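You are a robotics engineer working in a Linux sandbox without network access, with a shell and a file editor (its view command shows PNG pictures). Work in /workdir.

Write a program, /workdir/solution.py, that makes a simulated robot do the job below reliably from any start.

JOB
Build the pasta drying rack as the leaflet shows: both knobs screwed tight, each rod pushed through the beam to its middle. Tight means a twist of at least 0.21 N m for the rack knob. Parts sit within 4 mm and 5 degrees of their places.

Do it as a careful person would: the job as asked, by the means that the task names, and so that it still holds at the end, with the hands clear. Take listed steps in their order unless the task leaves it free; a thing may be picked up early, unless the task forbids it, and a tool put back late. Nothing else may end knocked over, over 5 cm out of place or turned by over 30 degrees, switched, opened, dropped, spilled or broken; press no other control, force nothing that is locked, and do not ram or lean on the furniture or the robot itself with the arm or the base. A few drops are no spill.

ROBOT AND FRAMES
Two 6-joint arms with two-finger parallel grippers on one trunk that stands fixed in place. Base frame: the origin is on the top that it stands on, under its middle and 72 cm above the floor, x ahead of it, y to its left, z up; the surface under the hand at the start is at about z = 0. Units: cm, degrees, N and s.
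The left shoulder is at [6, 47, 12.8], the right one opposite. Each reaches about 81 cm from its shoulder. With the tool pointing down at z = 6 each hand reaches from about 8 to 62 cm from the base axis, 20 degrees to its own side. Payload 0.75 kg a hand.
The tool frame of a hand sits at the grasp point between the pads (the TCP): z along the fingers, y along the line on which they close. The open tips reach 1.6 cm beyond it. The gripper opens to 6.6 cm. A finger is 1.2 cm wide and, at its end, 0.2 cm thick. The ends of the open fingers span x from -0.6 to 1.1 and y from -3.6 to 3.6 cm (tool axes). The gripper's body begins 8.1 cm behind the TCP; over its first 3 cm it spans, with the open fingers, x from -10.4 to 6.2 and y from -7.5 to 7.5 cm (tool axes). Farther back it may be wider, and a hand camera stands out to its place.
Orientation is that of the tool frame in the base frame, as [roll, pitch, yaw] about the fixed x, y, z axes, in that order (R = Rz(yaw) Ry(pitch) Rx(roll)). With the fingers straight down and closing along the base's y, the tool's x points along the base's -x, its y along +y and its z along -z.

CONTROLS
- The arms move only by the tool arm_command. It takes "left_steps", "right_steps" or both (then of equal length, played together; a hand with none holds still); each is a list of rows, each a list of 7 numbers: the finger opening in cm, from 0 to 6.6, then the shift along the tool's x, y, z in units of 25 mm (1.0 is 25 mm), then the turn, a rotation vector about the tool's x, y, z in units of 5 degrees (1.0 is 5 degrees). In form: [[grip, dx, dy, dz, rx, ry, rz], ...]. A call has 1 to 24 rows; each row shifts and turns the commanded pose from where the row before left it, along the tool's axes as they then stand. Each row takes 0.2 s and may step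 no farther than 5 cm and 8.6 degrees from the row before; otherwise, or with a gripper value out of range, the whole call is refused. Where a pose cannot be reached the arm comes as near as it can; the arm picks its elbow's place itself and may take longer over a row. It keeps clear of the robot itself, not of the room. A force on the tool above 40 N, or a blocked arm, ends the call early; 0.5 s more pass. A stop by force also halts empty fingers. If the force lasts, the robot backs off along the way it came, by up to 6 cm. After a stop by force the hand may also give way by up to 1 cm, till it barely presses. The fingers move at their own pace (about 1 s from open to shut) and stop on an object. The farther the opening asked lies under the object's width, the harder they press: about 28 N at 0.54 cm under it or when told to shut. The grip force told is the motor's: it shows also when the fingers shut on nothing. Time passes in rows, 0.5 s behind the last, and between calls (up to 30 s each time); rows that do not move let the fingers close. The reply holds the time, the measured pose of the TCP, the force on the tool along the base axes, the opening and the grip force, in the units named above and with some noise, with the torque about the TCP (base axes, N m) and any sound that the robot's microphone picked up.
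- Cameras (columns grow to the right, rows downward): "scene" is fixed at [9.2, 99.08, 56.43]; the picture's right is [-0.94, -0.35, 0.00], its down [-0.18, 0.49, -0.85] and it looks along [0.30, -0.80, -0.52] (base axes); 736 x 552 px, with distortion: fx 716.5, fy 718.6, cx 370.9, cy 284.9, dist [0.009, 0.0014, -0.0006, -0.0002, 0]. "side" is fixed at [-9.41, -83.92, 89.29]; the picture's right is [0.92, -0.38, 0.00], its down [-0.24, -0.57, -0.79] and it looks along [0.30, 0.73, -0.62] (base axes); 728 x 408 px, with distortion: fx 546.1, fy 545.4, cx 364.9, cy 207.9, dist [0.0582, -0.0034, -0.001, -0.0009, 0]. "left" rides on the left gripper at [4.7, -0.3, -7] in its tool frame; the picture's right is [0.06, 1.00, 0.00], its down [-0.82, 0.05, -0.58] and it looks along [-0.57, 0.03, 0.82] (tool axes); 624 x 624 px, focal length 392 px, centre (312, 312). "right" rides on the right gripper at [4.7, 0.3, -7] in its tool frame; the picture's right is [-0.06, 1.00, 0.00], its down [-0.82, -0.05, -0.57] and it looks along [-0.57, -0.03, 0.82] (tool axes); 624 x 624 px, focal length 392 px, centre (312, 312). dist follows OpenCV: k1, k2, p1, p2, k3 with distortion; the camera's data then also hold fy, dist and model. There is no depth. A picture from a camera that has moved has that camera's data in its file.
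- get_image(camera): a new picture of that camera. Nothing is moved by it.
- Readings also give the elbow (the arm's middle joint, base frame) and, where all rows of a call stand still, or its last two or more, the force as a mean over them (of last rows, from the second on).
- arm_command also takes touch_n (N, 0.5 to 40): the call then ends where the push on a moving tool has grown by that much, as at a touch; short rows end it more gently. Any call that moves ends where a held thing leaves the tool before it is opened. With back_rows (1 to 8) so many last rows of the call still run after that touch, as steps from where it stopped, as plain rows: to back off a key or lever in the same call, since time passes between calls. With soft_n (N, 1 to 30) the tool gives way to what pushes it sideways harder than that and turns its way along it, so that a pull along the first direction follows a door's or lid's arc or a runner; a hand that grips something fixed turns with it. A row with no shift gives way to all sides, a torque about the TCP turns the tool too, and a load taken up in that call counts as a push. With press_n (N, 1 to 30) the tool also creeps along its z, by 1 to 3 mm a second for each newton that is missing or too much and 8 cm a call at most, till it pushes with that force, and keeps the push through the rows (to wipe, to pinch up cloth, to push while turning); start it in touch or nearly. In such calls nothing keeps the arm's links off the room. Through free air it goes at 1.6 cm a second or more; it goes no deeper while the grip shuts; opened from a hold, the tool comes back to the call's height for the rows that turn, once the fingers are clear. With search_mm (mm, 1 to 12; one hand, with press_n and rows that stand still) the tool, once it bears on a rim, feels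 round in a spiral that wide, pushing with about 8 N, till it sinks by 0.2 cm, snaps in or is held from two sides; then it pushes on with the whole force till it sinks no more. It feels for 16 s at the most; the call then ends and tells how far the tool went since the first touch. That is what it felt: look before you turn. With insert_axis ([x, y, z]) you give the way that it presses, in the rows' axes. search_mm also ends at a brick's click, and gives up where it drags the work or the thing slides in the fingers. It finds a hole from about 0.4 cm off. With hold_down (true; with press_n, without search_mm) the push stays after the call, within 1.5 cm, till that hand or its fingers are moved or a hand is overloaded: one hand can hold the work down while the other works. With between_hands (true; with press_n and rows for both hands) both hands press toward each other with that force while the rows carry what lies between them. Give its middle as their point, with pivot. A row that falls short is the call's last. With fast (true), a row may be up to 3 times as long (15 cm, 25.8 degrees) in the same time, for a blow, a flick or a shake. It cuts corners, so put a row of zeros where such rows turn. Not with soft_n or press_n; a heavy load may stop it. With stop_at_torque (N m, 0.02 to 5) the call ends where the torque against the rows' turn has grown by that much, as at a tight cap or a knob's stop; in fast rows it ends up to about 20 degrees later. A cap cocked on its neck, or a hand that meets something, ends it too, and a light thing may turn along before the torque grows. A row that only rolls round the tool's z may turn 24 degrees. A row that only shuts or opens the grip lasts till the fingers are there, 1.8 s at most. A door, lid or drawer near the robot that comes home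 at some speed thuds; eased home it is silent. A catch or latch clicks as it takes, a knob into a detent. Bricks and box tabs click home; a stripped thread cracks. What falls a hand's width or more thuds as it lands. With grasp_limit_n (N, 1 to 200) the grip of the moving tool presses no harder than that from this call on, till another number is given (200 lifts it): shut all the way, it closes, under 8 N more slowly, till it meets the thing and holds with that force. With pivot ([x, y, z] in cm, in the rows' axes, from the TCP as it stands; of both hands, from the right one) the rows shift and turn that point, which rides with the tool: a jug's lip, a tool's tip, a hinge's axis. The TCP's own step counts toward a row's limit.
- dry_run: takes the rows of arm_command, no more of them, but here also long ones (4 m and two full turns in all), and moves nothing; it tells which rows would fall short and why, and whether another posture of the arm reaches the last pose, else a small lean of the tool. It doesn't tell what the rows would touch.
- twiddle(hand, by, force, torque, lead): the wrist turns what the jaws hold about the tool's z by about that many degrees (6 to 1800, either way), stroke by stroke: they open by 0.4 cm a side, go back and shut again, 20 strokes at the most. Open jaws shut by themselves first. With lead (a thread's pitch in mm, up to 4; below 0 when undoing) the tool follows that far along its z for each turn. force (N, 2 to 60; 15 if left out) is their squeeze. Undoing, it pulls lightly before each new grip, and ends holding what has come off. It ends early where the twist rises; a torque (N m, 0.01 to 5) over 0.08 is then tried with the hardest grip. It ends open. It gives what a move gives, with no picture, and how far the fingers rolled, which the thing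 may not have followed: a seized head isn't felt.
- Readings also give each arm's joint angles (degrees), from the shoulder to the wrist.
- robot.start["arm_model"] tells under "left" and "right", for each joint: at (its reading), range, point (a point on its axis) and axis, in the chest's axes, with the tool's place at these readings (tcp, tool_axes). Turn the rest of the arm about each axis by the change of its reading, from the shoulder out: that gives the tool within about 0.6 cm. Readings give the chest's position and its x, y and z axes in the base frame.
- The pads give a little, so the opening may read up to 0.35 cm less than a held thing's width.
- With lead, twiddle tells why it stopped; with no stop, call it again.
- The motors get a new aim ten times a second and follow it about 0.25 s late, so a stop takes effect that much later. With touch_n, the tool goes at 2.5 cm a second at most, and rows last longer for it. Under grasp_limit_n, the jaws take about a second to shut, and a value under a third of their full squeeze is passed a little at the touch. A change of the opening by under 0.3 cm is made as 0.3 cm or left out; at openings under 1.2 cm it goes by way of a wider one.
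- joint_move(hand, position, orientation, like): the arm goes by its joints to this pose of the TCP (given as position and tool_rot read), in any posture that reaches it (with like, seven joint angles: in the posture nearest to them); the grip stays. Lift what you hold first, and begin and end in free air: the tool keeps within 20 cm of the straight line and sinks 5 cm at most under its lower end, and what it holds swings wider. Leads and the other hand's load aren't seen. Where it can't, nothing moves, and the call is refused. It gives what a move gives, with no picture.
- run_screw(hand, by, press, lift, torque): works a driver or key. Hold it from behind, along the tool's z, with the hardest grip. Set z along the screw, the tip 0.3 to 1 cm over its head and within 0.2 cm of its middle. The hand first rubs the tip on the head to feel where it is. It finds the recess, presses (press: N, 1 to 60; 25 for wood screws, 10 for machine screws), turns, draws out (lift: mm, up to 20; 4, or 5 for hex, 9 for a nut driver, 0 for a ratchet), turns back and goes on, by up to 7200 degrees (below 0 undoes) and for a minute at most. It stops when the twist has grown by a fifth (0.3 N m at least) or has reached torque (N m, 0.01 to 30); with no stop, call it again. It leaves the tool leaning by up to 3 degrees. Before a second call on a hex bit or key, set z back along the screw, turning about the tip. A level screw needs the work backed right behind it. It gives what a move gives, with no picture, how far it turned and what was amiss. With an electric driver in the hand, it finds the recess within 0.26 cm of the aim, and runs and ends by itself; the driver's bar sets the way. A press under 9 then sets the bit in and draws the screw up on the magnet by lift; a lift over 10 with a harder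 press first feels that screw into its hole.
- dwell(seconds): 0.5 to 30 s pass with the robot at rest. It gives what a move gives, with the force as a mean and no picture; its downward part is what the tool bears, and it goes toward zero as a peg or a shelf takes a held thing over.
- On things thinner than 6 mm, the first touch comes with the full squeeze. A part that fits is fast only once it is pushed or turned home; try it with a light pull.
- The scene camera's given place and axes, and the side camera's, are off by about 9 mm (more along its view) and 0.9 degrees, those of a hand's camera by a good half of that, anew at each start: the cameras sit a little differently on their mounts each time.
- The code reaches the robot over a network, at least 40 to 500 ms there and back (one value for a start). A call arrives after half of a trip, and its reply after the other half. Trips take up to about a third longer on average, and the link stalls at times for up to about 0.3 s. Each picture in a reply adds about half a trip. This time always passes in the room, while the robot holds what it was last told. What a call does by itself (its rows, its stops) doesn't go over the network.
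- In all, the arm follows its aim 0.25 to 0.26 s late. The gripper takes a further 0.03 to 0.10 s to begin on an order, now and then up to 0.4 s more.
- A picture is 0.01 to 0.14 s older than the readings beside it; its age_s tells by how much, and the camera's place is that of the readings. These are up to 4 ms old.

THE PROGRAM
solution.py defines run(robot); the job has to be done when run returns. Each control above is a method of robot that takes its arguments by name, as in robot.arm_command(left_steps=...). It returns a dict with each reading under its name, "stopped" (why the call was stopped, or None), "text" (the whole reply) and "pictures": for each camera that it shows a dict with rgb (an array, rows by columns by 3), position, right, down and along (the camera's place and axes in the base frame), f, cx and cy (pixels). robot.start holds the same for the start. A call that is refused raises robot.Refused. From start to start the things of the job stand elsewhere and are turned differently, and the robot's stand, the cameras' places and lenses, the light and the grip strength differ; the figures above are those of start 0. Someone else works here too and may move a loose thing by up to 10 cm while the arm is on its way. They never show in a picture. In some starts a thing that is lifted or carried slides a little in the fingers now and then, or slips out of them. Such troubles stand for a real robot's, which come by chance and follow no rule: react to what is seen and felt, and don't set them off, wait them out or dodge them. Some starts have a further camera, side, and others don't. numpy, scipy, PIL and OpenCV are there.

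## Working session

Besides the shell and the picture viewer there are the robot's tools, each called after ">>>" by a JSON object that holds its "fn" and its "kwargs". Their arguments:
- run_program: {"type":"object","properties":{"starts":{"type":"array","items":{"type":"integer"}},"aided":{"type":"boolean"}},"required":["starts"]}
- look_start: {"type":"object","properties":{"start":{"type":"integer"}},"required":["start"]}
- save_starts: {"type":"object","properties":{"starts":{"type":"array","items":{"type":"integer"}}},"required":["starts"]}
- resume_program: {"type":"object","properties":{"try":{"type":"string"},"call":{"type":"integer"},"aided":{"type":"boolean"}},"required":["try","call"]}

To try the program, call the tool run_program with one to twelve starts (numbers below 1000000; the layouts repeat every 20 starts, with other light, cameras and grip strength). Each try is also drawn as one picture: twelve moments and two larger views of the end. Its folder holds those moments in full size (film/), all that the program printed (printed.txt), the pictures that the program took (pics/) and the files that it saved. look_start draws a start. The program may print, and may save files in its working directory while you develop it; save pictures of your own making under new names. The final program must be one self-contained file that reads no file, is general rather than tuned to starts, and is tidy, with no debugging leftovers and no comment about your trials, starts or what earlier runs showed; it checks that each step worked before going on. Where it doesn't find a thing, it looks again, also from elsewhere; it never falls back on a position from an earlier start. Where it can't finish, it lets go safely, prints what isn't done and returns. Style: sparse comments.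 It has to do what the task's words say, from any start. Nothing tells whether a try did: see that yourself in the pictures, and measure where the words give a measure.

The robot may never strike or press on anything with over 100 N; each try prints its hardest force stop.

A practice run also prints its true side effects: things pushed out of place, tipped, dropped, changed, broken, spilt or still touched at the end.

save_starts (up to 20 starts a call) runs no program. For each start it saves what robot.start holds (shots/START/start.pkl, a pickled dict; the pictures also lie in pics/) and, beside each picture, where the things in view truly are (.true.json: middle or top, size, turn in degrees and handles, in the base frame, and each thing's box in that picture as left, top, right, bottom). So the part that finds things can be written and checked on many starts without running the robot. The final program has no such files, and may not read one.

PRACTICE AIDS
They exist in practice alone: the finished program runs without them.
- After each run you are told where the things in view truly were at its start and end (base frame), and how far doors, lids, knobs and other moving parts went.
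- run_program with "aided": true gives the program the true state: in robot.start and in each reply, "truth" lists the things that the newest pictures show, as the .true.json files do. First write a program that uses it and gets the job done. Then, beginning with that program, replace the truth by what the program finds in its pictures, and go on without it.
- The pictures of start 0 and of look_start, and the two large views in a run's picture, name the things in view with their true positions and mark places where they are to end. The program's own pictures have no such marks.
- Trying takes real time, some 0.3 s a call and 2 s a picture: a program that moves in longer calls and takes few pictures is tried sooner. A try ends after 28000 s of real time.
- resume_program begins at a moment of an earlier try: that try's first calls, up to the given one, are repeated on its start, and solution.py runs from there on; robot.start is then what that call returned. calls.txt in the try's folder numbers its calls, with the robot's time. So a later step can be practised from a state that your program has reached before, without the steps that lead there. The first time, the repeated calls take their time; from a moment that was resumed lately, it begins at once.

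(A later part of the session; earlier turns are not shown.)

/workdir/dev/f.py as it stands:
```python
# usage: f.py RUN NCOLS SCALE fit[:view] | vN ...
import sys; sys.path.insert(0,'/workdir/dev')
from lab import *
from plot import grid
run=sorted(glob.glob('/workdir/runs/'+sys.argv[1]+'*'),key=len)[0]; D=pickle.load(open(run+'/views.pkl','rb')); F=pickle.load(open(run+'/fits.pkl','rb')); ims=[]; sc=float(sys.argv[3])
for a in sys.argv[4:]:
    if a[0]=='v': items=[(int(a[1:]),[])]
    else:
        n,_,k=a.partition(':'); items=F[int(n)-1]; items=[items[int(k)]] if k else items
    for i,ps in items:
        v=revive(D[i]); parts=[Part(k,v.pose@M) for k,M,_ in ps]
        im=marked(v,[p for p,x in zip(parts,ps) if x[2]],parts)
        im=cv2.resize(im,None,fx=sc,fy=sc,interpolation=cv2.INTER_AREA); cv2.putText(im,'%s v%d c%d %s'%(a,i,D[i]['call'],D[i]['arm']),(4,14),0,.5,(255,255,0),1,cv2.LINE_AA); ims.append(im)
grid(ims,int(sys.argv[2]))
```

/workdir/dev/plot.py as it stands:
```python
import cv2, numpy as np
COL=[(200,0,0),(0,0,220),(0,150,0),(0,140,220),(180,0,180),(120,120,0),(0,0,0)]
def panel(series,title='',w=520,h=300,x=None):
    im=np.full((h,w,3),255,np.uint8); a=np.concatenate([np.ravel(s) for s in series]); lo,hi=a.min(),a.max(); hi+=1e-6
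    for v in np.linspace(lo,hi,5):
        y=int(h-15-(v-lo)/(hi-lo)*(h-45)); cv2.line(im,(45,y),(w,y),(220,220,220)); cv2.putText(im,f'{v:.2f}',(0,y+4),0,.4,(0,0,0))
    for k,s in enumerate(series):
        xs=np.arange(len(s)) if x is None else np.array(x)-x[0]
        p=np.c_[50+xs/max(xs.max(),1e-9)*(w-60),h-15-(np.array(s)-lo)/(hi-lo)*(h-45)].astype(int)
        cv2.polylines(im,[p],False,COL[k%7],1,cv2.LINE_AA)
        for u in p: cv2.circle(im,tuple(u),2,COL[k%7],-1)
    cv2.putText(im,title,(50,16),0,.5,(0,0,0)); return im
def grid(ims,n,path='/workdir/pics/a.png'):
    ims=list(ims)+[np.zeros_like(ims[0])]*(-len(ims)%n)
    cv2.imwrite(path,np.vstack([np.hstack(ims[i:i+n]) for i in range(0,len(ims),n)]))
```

```bash
cd /workdir; awk '$1>=620 && $1<=720' runs/041_start15/trace.txt | cut -c1-170 | sed -n 1,75p
```

```text
620 dwe l 0 1478.3 [26.35, 45.06, 40.11] [-26.4, -29.2, 0.0, 89.2, 35.9, 112.6, 141.5] F [0.2, 0.1, 1.1] w 6.58 0.1 [-0.6 -0.4  0.6  0.6 -0.2 -0.3]
621 arm l 24 1484.5 [32.78, -1.55, 26.78] [57.8, 33.1, 0.0, 35.7, 9.3, 93.4, 162.8] F [-3.4, 4.7, -2.5] w 6.58 0.0 [-0.6 -0.4  0.6  0.6 -0.2 -0.3]
622 arm l 5 1486.5 [28.98, -6.69, 19.32] [65.7, 42.1, 0.0, 33.2, 3.2, 90.6, 163.9] F [-1.8, 5.9, -0.6] w 6.58 0.0 [-0.6 -0.4  0.6  0.6 -0.2 -0.3]
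623 dwe l 0 1488.0 [29.0, -6.7, 19.31] [65.7, 42.1, 0.0, 33.2, 3.2, 90.6, 163.9] F [-2.1, 4.7, -0.4] w 6.58 0.1 [-0.5  0.5  0.3  0.2 -0.1 -0.1]
625 arm l 1 1490.6 [29.08, -6.75, 19.15] [65.7, 42.7, 0.0, 32.5, 3.1, 90.9, 163.9] F [-3.9, 8.6, -2.9] w 2.77 0.1 [-0.5  0.5  0.3  0.2 -0.1 -0.1]
626 arm l 18 1495.2 [24.61, -9.37, 7.06] [76.4, 50.1, 0.0, 42.2, -14.2, 81.0, 93.7] F [-0.5, 0.8, 0.9] w 2.77 0.0 [-0.5  0.5  0.3  0.2 -0.1 -0.1]
627 dwe l 0 1496.7 [24.61, -9.36, 7.02] [76.4, 50.1, 0.0, 42.2, -14.2, 81.0, 93.6] F [-0.1, 2.5, 0.9] w 2.77 0.1 [-0.3  1.  -0.1 -0.   0.3  0.1]
629 arm l 5 1499.6 [25.77, -9.78, 3.42] [75.4, 52.7, 0.0, 44.4, -14.5, 75.5, 94.1] F [0.3, -1.3, 1.2] w 2.77 0.1 [-0.3  1.  -0.1 -0.   0.3  0.1]
630 arm l 4 1501.5 [25.72, -10.08, 2.79] [75.5, 53.7, 0.0, 43.5, -14.4, 75.2, 94.4] F [-1.6, 5.0, 0.2] w 2.77 0.0 [-0.1  0.7  0.1 -0.1  0.3  0.1]
631 arm l 3 1503.1 [25.68, -10.06, 2.56] [75.6, 53.7, 0.0, 43.9, -14.7, 74.8, 94.3] F [-0.9, 5.3, 3.0] w 2.74 0.0 [-0.1  0.8 -0.2 -0.1  0.4  0.1]
632 arm l 1 1504.7 [25.66, -10.01, 2.56] [75.6, 53.8, 0.0, 43.9, -14.7, 75.0, 94.1] F [-1.5, 5.4, 1.5] w 0.86 25.7 [-0.1  0.8 -0.2 -0.   0.3  0. ]
633 arm l 5 1506.8 [25.53, -9.67, 6.44] [75.6, 54.0, 0.0, 35.7, -14.2, 84.6, 91.8] F [-0.6, 0.4, -3.0] w 0.86 25.9 [-0.1  0.8 -0.2 -0.   0.3  0. ]
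634 arm l 24 1513.2 [10.9, 27.47, 26.53] [91.2, -31.7, 0.0, 113.4, -15.5, 96.8, 94.9] F [0.1, -2.8, 1.3] w 0.86 25.8 [-0.1  1.9  1.1 -0.1 -0.1 -0.1]
635 arm l 3 1514.8 [9.75, 31.31, 24.74] [93.4, -37.6, 0.0, 120.1, -13.8, 99.4, 95.8] F [0.2, -2.5, 2.1] w 0.86 26.0 [-0.1  1.9  1.1 -0.1 -0.1 -0.1]
636 arm l 6 1517.1 [11.2, 31.28, 23.87] [87.9, -37.5, 0.0, 121.7, -13.4, 96.8, 90.6] F [-1.2, 0.0, 2.1] w 0.86 26.1 [-0.4  0.9  0.   0.2  0.5 -0.2]
638 arm l 6 1520.3 [12.67, 31.58, 24.03] [82.9, -36.6, 0.0, 120.9, -13.7, 97.3, 85.8] F [-0.3, 0.9, -3.2] w 0.86 25.6 [-0.3  0.6  0.2  0.  -0.  -0.3]
640 arm l 3 1522.8 [12.96, 31.63, 24.81] [82.2, -36.6, 0.0, 119.4, -14.0, 98.4, 84.8] F [0.2, 0.5, -3.4] w 0.86 25.9 [-0.5  0.7  0.3  0.  -0.  -0.3]
641 arm l 3 1524.5 [12.96, 31.63, 24.86] [82.2, -36.6, 0.0, 119.3, -14.0, 98.5, 84.8] F [0.1, 0.0, -1.7] w 0.86 25.8 [-0.4  0.7  0.3  0.  -0.1 -0.3]
642 arm l 19 1529.3 [15.38, 32.05, 25.01] [73.2, -36.3, 0.0, 118.8, -13.6, 96.6, 76.1] F [-0.7, 0.9, -3.2] w 0.86 26.3 [-0.4  0.7  0.3  0.  -0.1 -0.2]
644 arm l 7 1532.6 [17.11, 32.19, 25.06] [67.5, -35.3, 0.0, 118.1, -13.4, 95.2, 70.7] F [-1.1, 2.1, -3.2] w 0.86 26.0 [-0.4  0.7  0.3  0.  -0.1 -0.2]
645 arm l 9 1535.5 [19.41, 32.61, 25.0] [60.2, -33.9, 0.0, 117.4, -13.0, 93.1, 63.5] F [-1.6, 1.2, -2.2] w 0.86 25.9 [-0.4  0.7  0.3  0.  -0.1 -0.2]
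646 arm l 9 1538.4 [21.82, 32.95, 25.02] [53.2, -31.7, 0.0, 115.9, -12.3, 91.1, 56.7] F [-1.9, 1.6, -2.5] w 0.86 25.9 [-0.4  0.7  0.3  0.  -0.1 -0.2]
647 arm l 9 1541.2 [24.17, 33.26, 24.96] [47.2, -29.3, 0.0, 114.4, -11.5, 89.1, 50.9] F [-1.4, 1.6, -1.3] w 0.86 25.6 [-0.4  0.7  0.3  0.  -0.1 -0.2]
648 arm l 8 1543.8 [26.13, 33.47, 24.97] [42.9, -26.8, 0.0, 112.6, -10.9, 87.6, 46.8] F [-2.7, 1.8, -3.1] w 0.86 25.5 [-0.4  0.7  0.3  0.  -0.1 -0.2]
649 arm l 3 1545.5 [26.23, 33.48, 24.91] [42.7, -26.7, 0.0, 112.6, -10.8, 87.6, 46.8] F [-0.4, 0.0, 1.4] w 0.86 25.6 [-0.4  0.7  0.3  0.  -0.1 -0.2]
650 arm l 3 1547.1 [26.23, 33.45, 24.81] [42.7, -26.5, 0.0, 112.6, -10.8, 87.6, 46.9] F [-0.8, 0.1, 3.4] w 0.86 26.4 [-0.3  0.6  0.2 -0.1  0.2  0.1]
651 arm l 1 1548.7 [26.26, 33.38, 24.69] [42.9, -26.5, 0.0, 112.9, -11.0, 87.2, 47.2] F [0.2, -1.0, 2.2] w 2.75 0.0 [-0.2  0.6  0.1 -0.1  0.3  0.2]
652 arm l 6 1551.0 [25.21, 33.21, 29.57] [45.3, -26.4, 0.0, 103.5, -11.6, 96.7, 48.2] F [-2.3, 1.8, -3.1] w 2.75 0.0 [-0.2  0.6  0.1 -0.1  0.3  0.2]
653 arm l 1 1552.7 [25.21, 33.19, 29.63] [45.3, -26.4, 0.0, 103.3, -11.4, 96.7, 48.2] F [-1.4, 1.5, -3.0] w 6.56 0.0 [-0.2  0.6  0.1 -0.1  0.3  0.2]
654 arm l 6 1555.0 [23.54, 38.07, 40.89] [17.9, -28.8, 0.0, 81.8, 9.7, 112.9, 28.1] F [0.1, -0.5, -2.5] w 6.56 0.1 [-0.2  0.6  0.1 -0.1  0.3  0.2]
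655 dwe l 0 1556.5 [23.51, 38.06, 40.94] [17.9, -28.8, 0.0, 81.7, 9.7, 113.0, 28.1] F [0.0, -1.1, -2.7] w 6.56 0.0 [-0.6  0.5 -0.   0.3  0.2 -0.1]
657 arm l 22 1562.8 [27.77, 42.33, 39.86] [-19.9, -24.4, 0.0, 87.9, 40.2, 113.9, 114.6] F [1.0, 0.0, 2.5] w 6.56 0.1 [-0.6  0.5 -0.   0.3  0.2 -0.1]
658 dwe l 0 1564.4 [27.77, 42.33, 39.83] [-19.9, -24.4, 0.0, 87.9, 40.2, 113.9, 114.6] F [0.6, -0.2, 1.7] w 6.56 0.1 [-0.7  0.3  0.2  0.5 -0.1 -0.3]
660 arm l 7 1568.4 [37.33, 52.11, 34.41] [-16.9, -10.4, 0.0, 80.2, 12.5, 101.5, 127.6] F [-2.3, -0.8, -2.6] w 6.56 0.0 [-0.7  0.3  0.2  0.5 -0.1 -0.3]
661 dwe l 0 1569.9 [37.35, 52.14, 34.44] [-16.9, -10.4, 0.0, 80.1, 12.4, 101.5, 127.6] F [-2.6, -0.7, -2.1] w 6.56 0.1 [-0.5  0.6 -0.1  0.3  0.4 -0.1]
663 arm l 9 1573.8 [16.7, 50.01, 34.54] [-25.2, -49.5, 0.0, 105.1, 5.5, 109.3, 157.7] F [1.7, 0.3, 2.5] w 6.56 0.1 [-0.5  0.6 -0.1  0.3  0.4 -0.1]
664 dwe l 0 1575.3 [16.68, 50.01, 34.5] [-25.2, -49.5, 0.0, 105.2, 5.5, 109.3, 157.7] F [1.3, 1.0, 2.6] w 6.56 0.0 [-1.8  0.1 -0.1  0.8  0.2 -1.5]
666 arm l 20 1581.2 [20.98, 25.31, 34.2] [46.0, -20.9, 0.0, 90.4, 12.7, 101.1, 129.0] F [-2.0, 1.5, -2.2] w 6.56 0.0 [-1.8  0.1 -0.1  0.8  0.2 -1.5]
667 dwe l 0 1582.8 [20.99, 25.29, 34.23] [46.0, -20.9, 0.0, 90.4, 12.7, 101.1, 129.0] F [-1.8, 1.7, -1.2] w 6.56 0.0 [-0.4  0.4  0.1 -0.1  0.1 -0.2]
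669 arm l 8 1586.3 [41.41, 23.77, 34.25] [28.4, 10.5, 0.0, 55.2, 10.6, 103.7, 135.7] F [-4.7, 2.3, -5.0] w 6.56 0.1 [-0.4  0.4  0.1 -0.1  0.1 -0.2]
670 dwe l 0 1587.8 [41.43, 23.76, 34.26] [28.4, 10.5, 0.0, 55.1, 10.6, 103.7, 135.7] F [-4.8, 2.3, -4.4] w 6.56 0.1 [ 0.   0.6  0.1 -0.   0.4 -0. ]
672 arm l 24 1594.5 [25.85, 55.16, 30.92] [-21.9, -24.8, 0.0, 98.7, -0.5, 106.6, -14.7] F [3.3, 0.9, 2.7] w 6.56 0.0 [ 0.   0.6  0.1 -0.   0.4 -0. ]
673 arm l 5 1596.6 [23.31, 56.2, 30.05] [-26.4, -27.9, 0.0, 102.6, -1.7, 107.0, -28.5] F [3.2, 1.9, 3.1] w 6.56 0.0 [ 0.   0.6  0.1 -0.   0.4 -0. ]
674 arm r 17 1601.0 [36.84, -8.31, 34.45] [42.8, 26.9, 0.0, 31.7, 22.8, 106.3, 129.0] F [-6.1, -4.5, -5.7] w 6.59 0.1 [ 0.1  0.5 -0.4 -0.   0.1 -0.3]
675 dwe l 0 1602.6 [23.21, 56.17, 29.98] [-26.4, -28.0, 0.0, 102.8, -1.7, 107.0, -28.5] F [2.5, 0.2, 1.9] w 6.56 0.1 [-0.5  0.7 -0.1  0.1  0.6 -0.8]
677 arm r 8 1606.1 [29.33, -22.39, 35.14] [35.4, -3.4, 0.0, 72.2, 20.0, 106.7, 102.5] F [3.9, 3.3, 3.5] w 6.59 0.1 [ 0.1  0.9 -0.2  0.   0.2 -0.2]
678 dwe l 0 1607.6 [23.16, 56.16, 29.95] [-26.4, -28.0, 0.0, 102.9, -1.7, 107.1, -28.5] F [1.5, 0.6, 0.8] w 6.56 0.0 [-0.5  0.7 -0.1  0.1  0.6 -0.8]
680 arm r 13 1612.0 [25.91, -24.87, 24.25] [46.5, -13.5, 0.0, 101.9, 2.3, 88.8, 46.6] F [2.5, 3.2, 1.9] w 6.59 0.0 [ 0.   1.3 -0.5  0.   0.4  0.1]
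681 arm l 11 1616.3 [23.56, 38.3, 40.72] [15.3, -29.3, 0.0, 82.6, 11.7, 112.5, 28.0] F [0.9, 0.4, -2.3] w 6.56 0.1 [-0.5  0.7 -0.1  0.1  0.6 -0.8]
682 dwe l 0 1617.8 [23.52, 38.27, 40.78] [15.5, -29.3, 0.0, 82.5, 11.7, 112.5, 28.2] F [0.5, 0.5, -2.3] w 6.56 0.0 [-0.6  0.7 -0.   0.2  0.3 -0.3]
684 arm l 22 1624.1 [27.83, 42.66, 39.91] [-21.4, -23.5, 0.0, 87.6, 41.7, 115.2, 109.1] F [0.7, -0.6, 0.9] w 6.56 0.0 [-0.6  0.7 -0.   0.2  0.3 -0.3]
685 dwe l 0 1625.6 [27.86, 42.7, 39.89] [-21.6, -23.4, 0.0, 87.7, 41.8, 115.2, 109.1] F [0.8, 0.1, 1.2] w 6.56 0.0 [-0.5  0.3  0.1  0.3  0.  -0.7]
687 arm l 1 1628.7 [27.87, 42.75, 39.88] [-21.8, -23.4, 0.0, 87.8, 42.0, 115.2, 109.1] F [0.9, -0.4, 2.3] w 2.75 0.2 [-0.5  0.3  0.1  0.3  0.  -0.7]
688 arm l 20 1633.8 [25.01, 33.14, 29.25] [44.7, -26.3, 0.0, 103.8, -10.2, 96.8, 46.5] F [2.5, -1.5, 3.1] w 2.75 0.0 [-0.5  0.3  0.1  0.3  0.  -0.7]
689 dwe l 0 1635.3 [25.01, 33.16, 29.23] [44.7, -26.3, 0.0, 103.9, -10.3, 96.8, 46.5] F [2.2, -1.7, 2.7] w 2.75 0.1 [-0.4  0.5  0.  -0.1  0.1 -0.2]
691 arm l 10 1639.2 [26.31, 33.58, 24.41] [42.1, -26.5, 0.0, 113.5, -10.6, 86.8, 46.3] F [1.5, -1.9, 2.1] w 2.75 0.0 [-0.4  0.5  0.  -0.1  0.1 -0.2]
692 arm l 3 1640.8 [25.87, 33.37, 24.39] [43.0, -26.5, 0.0, 113.4, -10.3, 87.5, 47.1] F [0.4, 0.6, -2.0] w 2.75 0.1 [-0.2  0.6  0.1  0.  -0.1  0.3]
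693 arm l 3 1642.5 [26.05, 33.53, 24.48] [42.4, -26.6, 0.0, 113.3, -10.3, 87.5, 46.5] F [-1.4, 0.4, -1.6] w 2.75 0.0 [-0.3  0.6  0.1 -0.1  0.2  0. ]
694 arm l 3 1644.1 [26.17, 33.45, 24.51] [42.4, -26.6, 0.0, 113.3, -10.4, 87.1, 46.3] F [1.2, -1.2, 1.3] w 2.75 0.0 [-0.2  0.6 -0.  -0.1  0.4  0. ]
695 arm l 3 1645.7 [26.18, 33.45, 24.46] [42.4, -26.6, 0.0, 113.4, -10.4, 87.0, 46.3] F [2.3, -1.6, 2.2] w 2.75 0.1 [-0.1  0.6 -0.1 -0.2  0.4  0.1]
696 arm l 3 1647.3 [26.1, 33.39, 24.45] [42.8, -26.6, 0.0, 113.4, -10.6, 87.0, 46.7] F [0.9, -0.5, 0.9] w 2.75 0.0 [-0.   0.6 -0.1 -0.2  0.3  0.2]
697 arm l 1 1649.0 [26.09, 33.42, 24.44] [42.8, -26.6, 0.0, 113.4, -10.6, 87.0, 46.8] F [0.3, 0.0, 0.7] w 0.83 25.8 [-0.1  0.6  0.  -0.1  0.3  0.1]
698 arm l 6 1651.2 [24.78, 33.22, 24.45] [45.9, -28.1, 0.0, 114.5, -11.2, 88.1, 50.0] F [2.3, -1.6, 1.4] w 0.83 26.0 [-0.1  0.6  0.  -0.1  0.3  0.1]
699 arm l 7 1653.7 [26.38, 33.42, 24.47] [41.9, -26.3, 0.0, 113.1, -10.1, 86.7, 46.2] F [-3.6, 1.7, -1.8] w 0.7 26.4 [-0.1  0.6  0.  -0.1  0.3  0.1]
700 arm l 3 1655.3 [26.54, 33.44, 24.33] [41.7, -25.9, 0.0, 113.0, -10.3, 86.7, 46.1] F [-2.0, 2.2, -2.4] w 0.7 25.9 [-0.1  0.6  0.  -0.1  0.3  0.1]
701 arm l 3 1656.9 [26.52, 33.43, 24.35] [42.2, -25.9, 0.0, 113.0, -10.8, 86.8, 46.3] F [1.2, -0.5, -5.6] w 0.7 25.9 [ 0.1  0.7  0.  -0.3  0.3 -0. ]
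702 arm l 1 1658.4 [26.52, 33.43, 24.43] [42.2, -26.0, 0.0, 113.0, -10.8, 86.8, 46.1] F [1.0, -0.9, -1.7] w 2.8 0.0 [-0.1  0.8  0.  -0.2  0.4 -0.3]
703 arm l 6 1660.6 [25.54, 33.32, 29.26] [44.2, -26.1, 0.0, 103.8, -11.1, 96.1, 46.2] F [-1.6, 1.3, -2.5] w 2.8 0.0 [-0.1  0.8  0.  -0.2  0.4 -0.3]
704 arm l 1 1662.3 [25.5, 33.29, 29.3] [44.5, -26.1, 0.0, 103.7, -11.3, 96.2, 46.4] F [-0.6, 1.7, -2.6] w 6.59 0.1 [-0.1  0.8  0.  -0.2  0.4 -0.3]
705 arm l 8 1665.0 [22.98, 39.01, 40.18] [4.8, -33.8, 0.0, 88.5, 20.2, 109.2, 44.8] F [-0.3, -0.5, -1.9] w 6.59 0.1 [-0.1  0.8  0.  -0.2  0.4 -0.3]
706 dwe l 0 1666.5 [22.95, 39.0, 40.23] [4.8, -33.9, 0.0, 88.4, 20.3, 109.3, 44.8] F [-0.1, -0.1, -3.4] w 6.59 0.0 [-0.9  0.4  0.3  0.4 -0.1 -0.4]
708 arm l 18 1672.1 [27.88, 42.38, 40.0] [-20.2, -23.7, 0.0, 87.3, 40.9, 114.6, 111.4] F [-1.4, -1.2, -3.4] w 6.59 0.0 [-0.9  0.4  0.3  0.4 -0.1 -0.4]
709 dwe l 0 1673.6 [27.88, 42.4, 40.02] [-20.2, -23.7, 0.0, 87.2, 40.9, 114.6, 111.4] F [-0.7, -0.9, -2.5] w 6.59 0.0 [-0.7  0.6  0.1  0.2 -0.  -0.1]
711 arm l 7 1677.5 [37.83, 52.53, 34.39] [-18.6, -6.2, 0.0, 75.9, 14.9, 106.5, 108.7] F [-3.9, -1.2, -2.8] w 6.59 0.0 [-0.7  0.6  0.1  0.2 -0.  -0.1]
712 dwe l 0 1679.0 [37.84, 52.56, 34.41] [-18.6, -6.2, 0.0, 75.8, 14.8, 106.5, 108.7] F [-3.8, -0.3, -2.5] w 6.59 0.0 [-0.2  0.5  0.3  0.   0.1  0. ]
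```

```bash
cd /workdir; python3 dev/f.py 041_start15 3 0.7 152 154 156 168 && echo ok
```

```text
ok
```

View /workdir/pics/a.png

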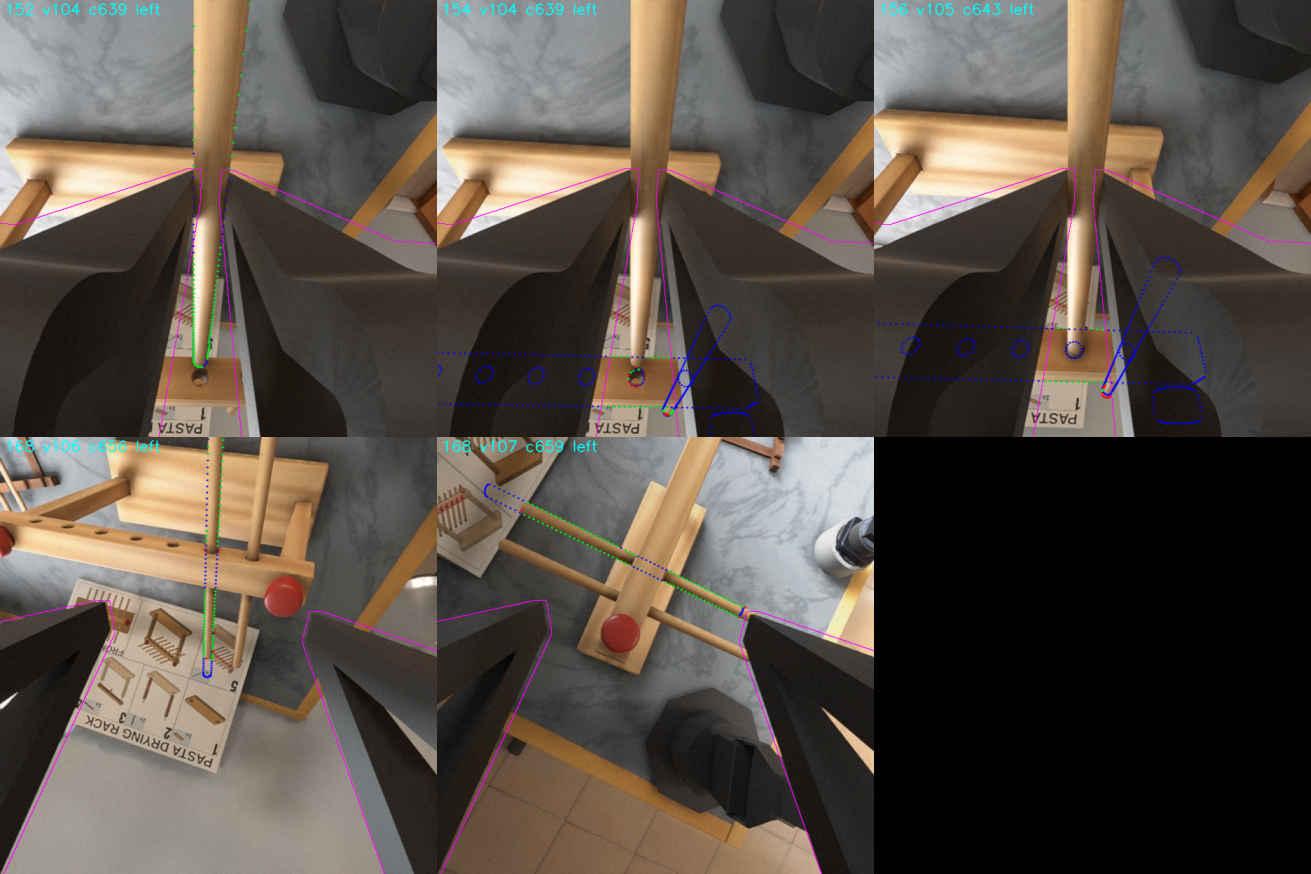

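```bash
cd /workdir; for s in 6 9 10; do echo "=========== $s"; grep -v "^ *$" runs/041_start$s/printed.txt | sed -n '/## rod 1/,$p' | grep -v "found rod" | cut -c1-150 | head -52; done
```

```text
=========== 6
## rod 1
f88   locate rod 0.93 119 [-0.12  0.01  0.  ]
f89   locate rod 0.97 113 [-0.02  0.01 -0.  ]
f89   grasp off [-0.01  0.02 -0.14 -0.11 -0.03 -0.1 ] t 888.9
f89   roll 10 5.18
f90   in hand rod 0 0.97 91 [ 0.04  0.02 -0.15  0.02  3.65 -0.12]
f91   rack 1.0 40 [ 0.05 -0.01 -0.05 -0.01  0.01 -0.12]
f92   beam 0.78 32 [ 0.05  0.07 -0.01 -0.01  0.13 -0.03]
f93   in hand rod 0 0.85 72 [ 0.07  0.02  0.01  0.02  0.01 -0.1 ]
f94   rack 1.0 50 [ 0.03  0.25 -0.03 -0.01  0.01  0.15]
f95   beam 0.73 22 [ 0.08 -0.06 -0.02 -0.02  0.08 -0.  ]
f99   gives [20.    0.05 22.    0.14  2.    1.62  0.    2.24]
f100   rack 0.04 13 [ 0.03 -0.25  0.02  0.   -0.01  1.35]
f101   beam 0.08 11 [ 0.11 -0.   -0.   -0.   -0.    0.05]
rod 1: the rack is not where it was
f134   rack 0.01 5 [-0.04  0.2   0.   -0.01  0.02 -1.67]
f135   beam 0.05 12 [ 0.01 -0.01 -0.01 -0.   -0.01  0.06]
rod 1: the rack is not where it was
f169   rack 0.94 380 [-0.09  0.04 -0.   -0.05 -0.54  0.08]
f170   beam 0.93 217 [ 0.    0.02  0.06 -0.01  0.39 -0.05]
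f178   inspect rod 10.8 126 0.95 0.08 [-6.53  0.05 -0.02  0.   -0.33 -0.5 ]
f179   rack 0.11 35 [-0.33 -0.14  0.02 -0.01 -0.02 -0.81]
f180   beam 0.22 40 [-0.14  0.   -0.03 -0.01  0.1  -0.37]
rod 1: the rack is not where it was
f210   rack 0.93 406 [-0.01  0.02  0.02 -0.1   0.36 -0.01]
f211   beam 0.89 278 [-0.03  0.02  0.01  0.12  0.76  0.01]
f219   inspect rod 10.8 167 0.99 0.08 [-4.39  0.01 -0.01  0.   -1.08  0.28]
f220   rack 0.19 61 [ 0.52 -0.25  0.01 -0.04  0.    1.22]
f221   beam 0.2 26 [ 0.48  0.04  0.02 -0.01  0.    0.14]
rod 1: the rack is not where it was
f252   rack 0.95 356 [-0.02  0.03  0.04 -0.08  0.04  0.03]
f253   beam 0.84 179 [ 0.01  0.02 -0.01 -0.05  0.55  0.05]
f261   inspect rod 10.8 188 0.98 0.08 [-3.84  0.03 -0.01 -0.   -1.15 -0.16]
f262   rack 0.16 50 [ 0.54 -0.25  0.03 -0.04 -0.02  1.9 ]
f263   beam 0.17 33 [ 0.28 -0.02  0.02 -0.01  0.1   1.08]
rod 1: the rack is not where it was
rod 1: the base is not to be seen
f310   stop left True 2.1 6 [-4.19 -2.3   2.02]
rod 1: the left arm did not get to [36. 14. 22.]
f310   anchor left True [-0.37 -0.23  0.32  0.73  0.16  0.74]
f345   rack 0.87 336 [-0.09 -1.22 -0.04 -0.02 -0.08  0.96]
f346   beam 0.82 248 [-0.03  0.01  0.05 -0.02  0.42 -0.03]
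f354   inspect rod 10.8 185 0.77 0.07 [-3.4  -0.   -0.01 -0.   -0.37  0.09]
rod 1: the left arm did not get to [38. 14. 40.]
GAVE UP rod 1
real 1909 cpu 88 t 1958.9 
=========== 9
## rod 1
f73   locate rod 1.0 142 [-0.09  0.02 -0.03]
f74   locate rod 0.96 110 [-0.01 -0.04  0.02]
f74   grasp off [-0.12 -0.01 -0.08  0.4  -0.13  0.12] t 1141.4
f74   roll 10 4.67
f75   in hand rod 0 0.98 82 [ 0.11 -0.03  0.05  0.06  0.63 -0.39]
f76   rack 1.0 59 [0.18 0.01 0.   0.   0.01 0.16]
f77   beam 0.75 24 [ 0.04  0.05 -0.01 -0.    0.09 -0.04]
f78   in hand rod 0 0.99 72 [ 0.04 -0.03 -0.02  0.07  0.14 -0.41]
f79   rack 1.0 63 [-0.03  0.03 -0.02 -0.02  0.01 -0.07]
f80   beam 0.83 25 [ 0.03  0.04 -0.01  0.    0.06 -0.1 ]
f84   gives [12.    0.13 11.    0.42  0.    1.4   0.    2.19]
f85   rack 0.97 373 [-0.14  0.01 -0.05 -0.07 -0.16  0.05]
f86   beam 0.89 212 [ 0.01 -0.01 -0.04  0.09  0.4  -0.01]
f94   inspect rod 10.8 176 0.92 0.11 [-0.07  0.02 -0.01 -0.    0.22 -0.67]
== checkpoint c8 call 500 t 1213.0
## rod 2
f95   locate rod 1.0 120 [-0.02  0.01 -0.  ]
f96   locate rod 0.92 109 [-0.07 -0.    0.01]
f96   grasp off [-0.05 -0.02 -0.07 -0.01 -0.39  0.12] t 1242.3
f96   roll 0 4.6
f97   in hand rod 0 0.98 84 [ 0.15 -0.03 -0.03  0.07  0.38 -0.4 ]
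f98   rack 0.92 123 [ 0.12 -0.06 -0.02 -0.05 -0.01 -0.07]
f99   beam 0.86 36 [-0.02  0.05 -0.   -0.   -0.02  0.  ]
f100   in hand rod 0 0.96 79 [ 0.19 -0.03  0.03  0.08 -0.17 -0.45]
f101   rack 0.95 140 [ 0.01  0.04 -0.02 -0.07 -0.01 -0.02]
f102   beam 0.73 22 [-0.01  0.02 -0.01 -0.01  0.01  0.01]
f106   gives [14.    0.29 20.    0.28  1.    1.5   1.    2.21]
f107   rack 0.07 23 [ 0.61 -0.47  0.02 -0.05  0.01 -1.43]
f108   beam 0.16 36 [ 0.05  0.48 -0.02  0.01  0.01 -0.67]
rod 2: the rack is not where it was
f133   rack 0.95 346 [-0.09  0.   -0.05 -0.03 -0.31  0.11]
f134   beam 0.88 242 [ 0.02  0.01 -0.04  0.04  0.5  -0.02]
f142   inspect rod 7.2 116 0.99 0.07 [-7.25  0.03 -0.01  0.   -0.74  0.11]
f143   rack 0.04 16 [ 0.15 -0.61  0.   -0.02  0.   -1.59]
f144   beam 0.15 29 [ 0.16  0.   -0.03  0.01 -0.02 -0.55]
rod 2: the rack is not where it was
STOPPED arm_command 682 stopped in row 10 (left hand): the arm was blocked (hand on something outside); 
f161   stop left True 2.8 19 [-0.86  0.74  0.11]
rod 2: the left arm did not get to [35. 23. 21.]
f161   anchor left True [ 0.1  -0.39  0.25  0.67  0.12 -0.7 ]
f186   rack 0.75 297 [-0.17  0.02 -0.23 -0.11 -0.9   0.07]
f187   beam 0.93 285 [-0.01 -0.02  0.16  0.05 -0.06 -0.  ]
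f195   inspect rod 7.2 130 0.99 0.1 [-7.22 -0.03  0.   -0.   -1.15  0.53]
f196   rack 0.08 24 [-0.14 -0.03  0.04 -0.03 -0.02 -0.22]
f197   beam 0.08 22 [-0.04 -0.23 -0.    0.01  0.01 -0.04]
rod 2: the rack is not where it was
f224   rack 0.85 345 [-0.01 -0.01 -0.15 -0.19 -0.01  0.02]
f225   beam 0.91 290 [-0.01  0.    0.01  0.13  0.01  0.06]
f233   inspect rod 7.2 181 0.94 0.08 [-5.74  0.   -0.01  0.   -0.25  0.01]
f234   rack 0.8 291 [ 0.74  0.3  -0.04 -0.04  0.23 -1.83]
f235   beam 0.86 245 [-0.02  0.03  0.    0.11  0.08  0.04]
=========== 10
## rod 1
f84   locate rod 1.0 125 [-0.03  0.   -0.01]
f85   locate rod 1.0 116 [-0.03  0.02  0.  ]
f85   grasp off [-0.07 -0.13 -0.32  0.14 -0.04 -0.28] t 909.6
f85   roll 10 4.07
f86   in hand rod 0 0.88 82 [ 0.07 -0.    0.16  0.04  0.75 -0.23]
f87   rack 1.0 58 [ 0.06 -0.03 -0.06 -0.01  0.01  0.39]
f88   beam 0.84 26 [ 0.26  0.07 -0.06 -0.06  0.19 -0.19]
f89   in hand rod 0 0.95 87 [ 0.01  0.    0.    0.04  0.01 -0.23]
f90   rack 1.0 56 [ 0.03  0.01 -0.07 -0.02  0.    0.03]
f91   beam 0.77 23 [ 0.26  0.06 -0.05 -0.05  0.13 -0.17]
f95   gives [13.    0.13 17.    0.27  2.    1.5   2.    2.29]
f96   rack 0.93 327 [ 0.91 -0.22 -0.05  0.05  0.29 -2.09]
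f97   beam 0.87 192 [-0.02 -0.    0.04  0.13 -0.32  0.03]
f105   inspect rod 10.8 183 0.96 0.1 [-0.98  0.04 -0.02  0.    0.94  0.19]
rod 1: not right yet
f113   rack 0.96 358 [ 0.04  0.01 -0.06  0.05  0.3  -0.07]
f114   beam 0.91 243 [-0.02 -0.01  0.02  0.16 -0.25  0.06]
f122   inspect rod 10.8 184 0.92 0.1 [-0.95  0.04 -0.02  0.    0.94  0.12]
f123   rack 0.97 375 [ 0.03  0.02 -0.03 -0.02  0.31  0.02]
f124   beam 0.9 239 [-0.01 -0.01 -0.01  0.21 -0.22  0.09]
f132   inspect rod 10.8 176 0.98 0.1 [-0.22  0.03 -0.02  0.    0.75  0.3 ]
== checkpoint c8 call 543 t 1045.9
## rod 2
f133   locate rod 1.0 133 [-0.05 -0.02 -0.01]
f134   locate rod 0.97 113 [0.02 0.02 0.01]
f134   grasp off [-0.12 -0.13 -0.25  0.28 -0.28  0.08] t 1071.3
f134   roll 0 4.07
f135   in hand rod 0 0.98 91 [-0.    0.    0.22  0.03  0.75 -0.16]
f136   rack 1.0 120 [ 0.   -0.07 -0.07 -0.06  0.01  0.15]
f137   beam 0.92 33 [ 0.17  0.06 -0.03 -0.02  0.24 -0.11]
f138   in hand rod 0 0.97 88 [-0.03  0.    0.01  0.03  0.01 -0.17]
f139   rack 1.0 124 [ 0.   -0.   -0.06 -0.04  0.    0.06]
f140   beam 0.83 25 [ 0.19  0.07 -0.03 -0.01  0.2  -0.14]
f144   gives [17.    0.15 17.    0.12  2.    1.63  1.    2.21]
f145   rack 0.96 361 [-0.01  0.01  0.   -0.06  0.26 -0.26]
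f146   beam 0.88 224 [-0.02 -0.03  0.05  0.15 -0.29  0.06]
f154   inspect rod 7.2 199 0.94 0.11 [-0.42  0.06 -0.02 -0.    0.58  0.03]
rod 2: not right yet
f161   rack 0.95 334 [ 0.05  0.    0.02 -0.05  0.27 -0.07]
f162   beam 0.91 215 [-0.02 -0.02  0.03  0.16 -0.16  0.11]
f170   inspect rod 7.2 191 0.91 0.1 [-0.39  0.06 -0.02  0.    0.59 -0.07]
f171   rack 0.94 333 [ 0.02 -0.01 -0.   -0.06  0.27  0.  ]
f172   beam 0.88 224 [-0.02 -0.02  0.03  0.13 -0.16  0.1 ]
f180   inspect rod 7.2 193 0.94 0.1 [-1.21  0.04 -0.01  0.    0.35  0.07]
rod 2: not right yet
f187   rack 0.88 295 [ 0.03  0.09 -0.02 -0.06  0.27 -0.11]
f188   beam 0.76 193 [-0.03 -0.14  0.02  0.12 -0.19  0.03]
f196   inspect rod 7.2 193 0.93 0.1 [-1.18  0.05 -0.02  0.    0.47  0.1 ]
f197   rack 0.96 361 [ 0.03 -0.09 -0.02 -0.05  0.26 -0.02]
f198   beam 0.89 230 [-0.02 -0.02  0.04  0.16 -0.23  0.09]
f206   inspect rod 7.2 187 0.93 0.08 [-2.24  0.07 -0.02  0.   -1.28 -1.04]
```

```bash
cd /workdir; for s in 1; do echo "=========== $s"; grep -v "^ *$" runs/041_start$s/printed.txt | sed -n '/## the right post/,$p' | grep -v "found rod" | cut -c1-150 | awk '!/in hand/ || ++n%3==1' | head -70; done
```

```text
=========== 1
## the right post
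f27   locate post 1.0 109 [-0.   -0.07 -0.02]
f27   stud 0.3
f28   locate post 1.0 75 [-0.19 -0.01  0.01]
f28   grasp off [ 0.04 -0.02 -0.04  0.01 -0.06 -0.24] t 243.5
f29   in hand post 0 1.0 50 [-0.05 -0.02 -0.08  0.17 -0.19 -0.1 ]
f32   rack 1.0 92 [-0.06 -0.02  0.01 -0.    0.    0.01]
f32   foot [ 0.19  0.07 -0.44]
f33   in hand post 0 1.0 50 [ 0.08  0.03 -0.03 -0.36  1.05  0.16]
f36   rack 1.0 91 [-0.    0.02  0.01 -0.    0.01  0.03]
f36   foot [ 0.35  0.1  -0.42]
f37   in hand post 0 0.94 48 [ 0.16  0.06 -0.01 -0.81  2.06  0.37]
f40   rack 1.0 88 [ 0.02 -0.02  0.03 -0.01  0.01  0.1 ]
f40   foot [ 0.02 -0.06 -1.13]
f41   rack 0.99 404 [ 0.07  0.1  -0.04 -0.04 -0.03 -0.08]
f42   inspect post -14.0 218 0.96 0.07 [ 0.11 -0.02  0.02  0.   -0.02 -0.9 ]
== checkpoint c2 call 160 t 344.7
## the left post
f43   locate post 1.0 125 [-0.04 -0.08 -0.01]
f43   stud 0.3
f44   locate post 1.0 75 [-0.14  0.04  0.01]
f44   grasp off [-0.01 -0.07  0.08  0.16  0.13  0.14] t 364.5
f45   in hand post 0 0.83 35 [ 0.24 -0.05  0.21 -0.34  1.77  0.17]
f48   in hand post -5 0.7 35 [ 0.15 -0.13  0.08  0.09  0.88 -0.02]
f51   in hand post 16 0.48 20 [ -1.56  -0.13  -0.15   0.11 -17.23  -0.06]
f54   in hand post -23 0.05 2 [ 1.95  0.02 -0.53  0.04 23.04 -0.01]
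the left post: cannot see how the post sits in the hand
f57   found knob 1.0 [18.6 26.8  1.2]
f57   found knob 0.93 [20.68 41.15  1.19]
f58   found beam 0.94 [46.79 35.97  1.4 ]
f59   found post 0.95 [31.71 54.64  1.1 ]
f67   rack 1.0 308 [-0.11 -0.05 -0.13 -0.01 -0.03 -0.13]
f68   inspect post 14.0 27 0.17 0.1 [0.04 0.07 0.23 0.11 0.03 0.21]
f69   locate post 1.0 126 [-0.02 -0.01  0.  ]
f69   stud 0.36
f70   locate post 1.0 73 [-0.12  0.03 -0.01]
f70   grasp off [ 0.02  0.06 -0.1   0.07 -0.01 -0.1 ] t 464.0
f73   in hand post 5 0.59 27 [-0.74 -0.02 -0.04 -0.31 -5.54  0.15]
f76   in hand post -10 0.17 7 [ 0.98 -0.06 -0.16 -0.    8.3   0.  ]
f79   in hand post 23 0.07 2 [ -1.86  -0.    -0.21   0.   -23.91  -0.  ]
the left post: cannot see how the post sits in the hand
f83   found knob 1.0 [18.61 26.76  1.2 ]
f83   found knob 0.91 [20.7  41.12  1.2 ]
f84   found beam 0.97 [46.76 35.97  1.41]
f85   found post 0.97 [31.54 54.56  1.09]
f93   rack 1.0 338 [-0.04 -0.12 -0.05 -0.02 -0.05 -0.08]
f94   inspect post 14.0 20 0.12 0.1 [ 0.06  0.03  0.15  0.19 -0.05  0.17]
f95   locate post 1.0 126 [-0.05  0.03 -0.01]
f95   stud 0.34
f96   locate post 1.0 75 [-0.12  0.02 -0.  ]
f96   grasp off [ 0.03 -0.03  0.1  -0.03 -0.02  0.43] t 564.9
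f98   in hand post 0 0.71 34 [-0.04 -0.03  0.1  -0.4  -0.09  0.19]
f101   in hand post 10 0.56 23 [-0.59  0.01  0.02  0.45 -7.9  -0.22]
f104   in hand post -16 0.07 3 [ 1.49  0.   -0.28  0.11 16.28 -0.04]
the left post: cannot see how the post sits in the hand
f109   found knob 0.97 [18.59 26.79  1.18]
f109   found knob 0.92 [20.69 41.13  1.19]
f110   found beam 0.94 [46.75 35.99  1.39]
f111   found post 0.99 [20.26 56.32  1.11]
f119   rack 1.0 445 [-0.   -0.   -0.01  0.01 -0.07 -0.02]
f120   inspect post 14.0 23 0.13 0.1 [-0.    0.08  0.06 -0.31 -0.04  0.15]
f121   locate post 0.97 122 [-0.01  0.03  0.01]
f121   stud 0.32
f122   locate post 0.92 67 [-0.04 -0.04  0.  ]
f122   stop left True 1.4 7 [ 0.17 -1.58  6.23]
f122   blocked 3.31 [-0.05 -0.15 -5.17  1.32  1.29  2.72]
f122   stop left True 1.0 5 [-0.36  0.61  1.2 ]
the left post: something blocks the left hand
f122   stop left True 0.9 6 [ 0.22  3.05 -3.3 ]
f122   stop left True 1.1 20 [-19.1    4.69 -25.78]
```

```bash
cd /workdir; python3 dev/f.py 041_start1 3 0.7 29 45 46 47 71 98; awk '$1>=150' runs/041_start1/trace.txt | cut -c1-150 | awk '$5>640' | sed -n 1,42p; tail -5 runs/041_start1/calls.txt
```

```text
305 arm l 7 641.4 [23.6, 58.13, 30.77] [-57.7, -29.8, 0.0, 106.6, 27.3, 103.7, -57.0] F [2.1, 1.9, 2.3] w 6.61 0.0 [ 1.7 -0.3 -1.4 -0.5  2.1  0.4]
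306 dwe l 0 642.7 [23.61, 58.1, 30.77] [-57.7, -29.8, 0.0, 106.7, 27.4, 103.7, -57.0] F [1.2, 1.9, 1.6] w 6.61 0.0 [ 2.5 -0.1 -1.7 -0.5  2.6  0.4]
308 arm l 21 648.2 [20.7, 41.57, 30.07] [65.7, -47.1, 0.0, 119.6, -35.1, 103.6, 52.2] F [0.9, -1.4, 1.2] w 6.61 0.1 [ 2.5 -0.1 -1.7 -0.5  2.6  0.4]
309 dwe l 0 649.5 [20.7, 41.58, 30.06] [65.7, -47.1, 0.0, 119.6, -35.1, 103.6, 52.2] F [1.7, -1.4, 0.9] w 6.61 0.1 [ 1.1  0.2 -2.   0.8  3.8 -1. ]
311 arm l 16 654.1 [23.46, 56.04, 19.06] [-18.8, -24.2, 0.0, 122.0, -8.5, 92.1, -29.8] F [-0.7, -1.1, 1.3] w 6.61 0.0 [ 1.1  0.2 -2.   0.8  3.8 -1. ]
312 dwe l 0 655.3 [23.46, 56.11, 19.08] [-18.9, -24.2, 0.0, 122.0, -8.5, 92.1, -30.0] F [-0.8, -0.7, 1.7] w 6.61 0.1 [ 0.9 -0.8 -0.9  0.3  2.8  0.2]
314 arm l 1 657.1 [23.51, 56.1, 19.04] [-19.0, -24.2, 0.0, 122.1, -8.4, 91.9, -30.0] F [0.1, -0.2, 2.7] w 4.2 0.0 [ 0.9 -0.8 -0.9  0.3  2.8  0.2]
315 arm l 24 662.9 [23.74, 56.86, 9.44] [2.8, -35.8, 0.0, 155.3, -40.8, 55.1, 86.1] F [3.5, 0.2, 0.1] w 4.2 0.0 [ 0.9 -0.8 -0.9  0.3  2.8  0.2]
316 arm l 6 664.9 [21.58, 56.21, 6.83] [5.8, -38.1, 0.0, 162.1, -42.6, 52.5, 103.4] F [2.8, 0.0, 0.8] w 4.2 0.0 [ 0.9 -0.8 -0.9  0.3  2.8  0.2]
317 dwe l 0 666.2 [21.57, 56.21, 6.81] [5.8, -38.1, 0.0, 162.2, -42.6, 52.5, 103.4] F [2.4, -0.9, 0.6] w 4.2 0.1 [ 0.8 -2.2 -1.7 -1.2  4.   1.6]
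319 arm l 7 667.6 [21.56, 56.2, 6.8] [5.8, -38.1, 0.0, 162.2, -42.6, 52.5, 103.4] F [3.0, 0.5, 1.3] w 4.2 0.2 [ 0.8 -2.2 -1.7 -1.2  4.   1.6]
320 arm l 5 668.6 [21.55, 56.2, 6.79] [5.8, -38.1, 0.0, 162.2, -42.6, 52.5, 103.4] F [2.0, 0.5, -0.3] w 4.2 0.1 [ 0.8 -2.2 -1.7 -1.2  4.   1.6]
321 arm l 1 669.9 [21.57, 56.16, 6.78] [6.0, -38.1, 0.0, 162.3, -42.6, 52.5, 103.8] F [0.5, 0.9, -0.4] w 5.98 0.1 [ 0.8 -2.2 -1.7 -1.2  4.   1.6]
322 arm l 6 670.8 [21.68, 55.92, 6.74] [6.8, -38.2, 0.0, 162.4, -42.6, 52.4, 104.1] F [1.1, -0.5, 0.1] w 5.98 0.1 [ 0.8 -2.2 -1.7 -1.2  4.   1.6]
323 arm l 1 672.1 [21.69, 55.91, 6.77] [6.8, -38.4, 0.0, 162.4, -42.6, 52.4, 104.1] F [3.6, -0.3, -0.4] w 6.61 0.1 [ 0.8 -2.2 -1.7 -1.2  4.   1.6]
324 arm l 20 673.2 [21.68, 55.91, 6.76] [6.9, -38.4, 0.0, 162.4, -42.6, 52.4, 104.1] F [3.2, -1.0, 1.2] w 6.61 0.0 [ 0.8 -2.2 -1.7 -1.2  4.   1.6]
325 arm l 6 674.2 [21.67, 55.91, 6.75] [6.9, -38.4, 0.0, 162.4, -42.6, 52.4, 104.1] F [2.3, -1.1, 0.1] w 6.61 0.0 [ 0.8 -2.2 -1.7 -1.2  4.   1.6]
326 arm l 16 675.2 [21.66, 55.91, 6.74] [6.9, -38.4, 0.0, 162.5, -42.6, 52.4, 104.1] F [2.7, -0.3, -0.1] w 6.61 0.0 [ 0.8 -2.2 -1.7 -1.2  4.   1.6]
327 arm l 6 676.2 [21.66, 55.91, 6.73] [6.9, -38.4, 0.0, 162.5, -42.6, 52.4, 104.1] F [2.5, -0.8, 0.4] w 6.61 0.1 [ 0.8 -2.2 -1.7 -1.2  4.   1.6]
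328 arm l 20 677.2 [21.65, 55.9, 6.73] [6.9, -38.4, 0.0, 162.5, -42.6, 52.3, 104.1] F [2.2, -0.3, 0.1] w 6.61 0.0 [ 0.8 -2.2 -1.7 -1.2  4.   1.6]
329 arm l 6 678.2 [21.65, 55.9, 6.72] [6.9, -38.4, 0.0, 162.5, -42.6, 52.3, 104.1] F [2.9, 0.4, 0.3] w 6.61 0.1 [ 0.8 -2.2 -1.7 -1.2  4.   1.6]
330 arm l 21 679.2 [21.64, 55.9, 6.72] [6.9, -38.4, 0.0, 162.5, -42.6, 52.3, 104.1] F [2.5, -0.5, 0.1] w 6.61 0.0 [ 0.8 -2.2 -1.7 -1.2  4.   1.6]
331 arm l 6 680.2 [21.64, 55.9, 6.71] [6.9, -38.4, 0.0, 162.5, -42.6, 52.3, 104.1] F [2.7, -0.5, 0.1] w 6.61 0.1 [ 0.8 -2.2 -1.7 -1.2  4.   1.6]
332 arm l 23 681.2 [21.63, 55.9, 6.71] [6.9, -38.4, 0.0, 162.5, -42.6, 52.3, 104.1] F [1.0, -0.8, -0.9] w 6.61 0.1 [ 0.8 -2.2 -1.7 -1.2  4.   1.6]
333 arm l 6 682.2 [21.63, 55.89, 6.7] [6.9, -38.5, 0.0, 162.6, -42.6, 52.3, 104.1] F [1.4, 0.5, -0.5] w 6.61 0.0 [ 0.8 -2.2 -1.7 -1.2  4.   1.6]
334 arm l 23 683.2 [21.63, 55.89, 6.7] [6.9, -38.5, 0.0, 162.6, -42.6, 52.3, 104.1] F [2.0, -0.3, 1.1] w 6.61 0.0 [ 0.8 -2.2 -1.7 -1.2  4.   1.6]
335 arm l 6 684.2 [21.61, 55.88, 6.7] [6.9, -38.5, 0.0, 162.6, -42.6, 52.3, 104.1] F [1.3, -0.3, -0.3] w 6.61 0.0 [ 0.8 -2.2 -1.7 -1.2  4.   1.6]
336 arm l 23 685.2 [21.61, 55.88, 6.69] [6.9, -38.5, 0.0, 162.6, -42.6, 52.3, 104.1] F [1.7, -0.7, 0.1] w 6.61 0.0 [ 0.8 -2.2 -1.7 -1.2  4.   1.6]
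332 681.2 s arm_command
333 682.2 s arm_command
334 683.2 s arm_command
335 684.2 s arm_command
336 685.2 s arm_command
```

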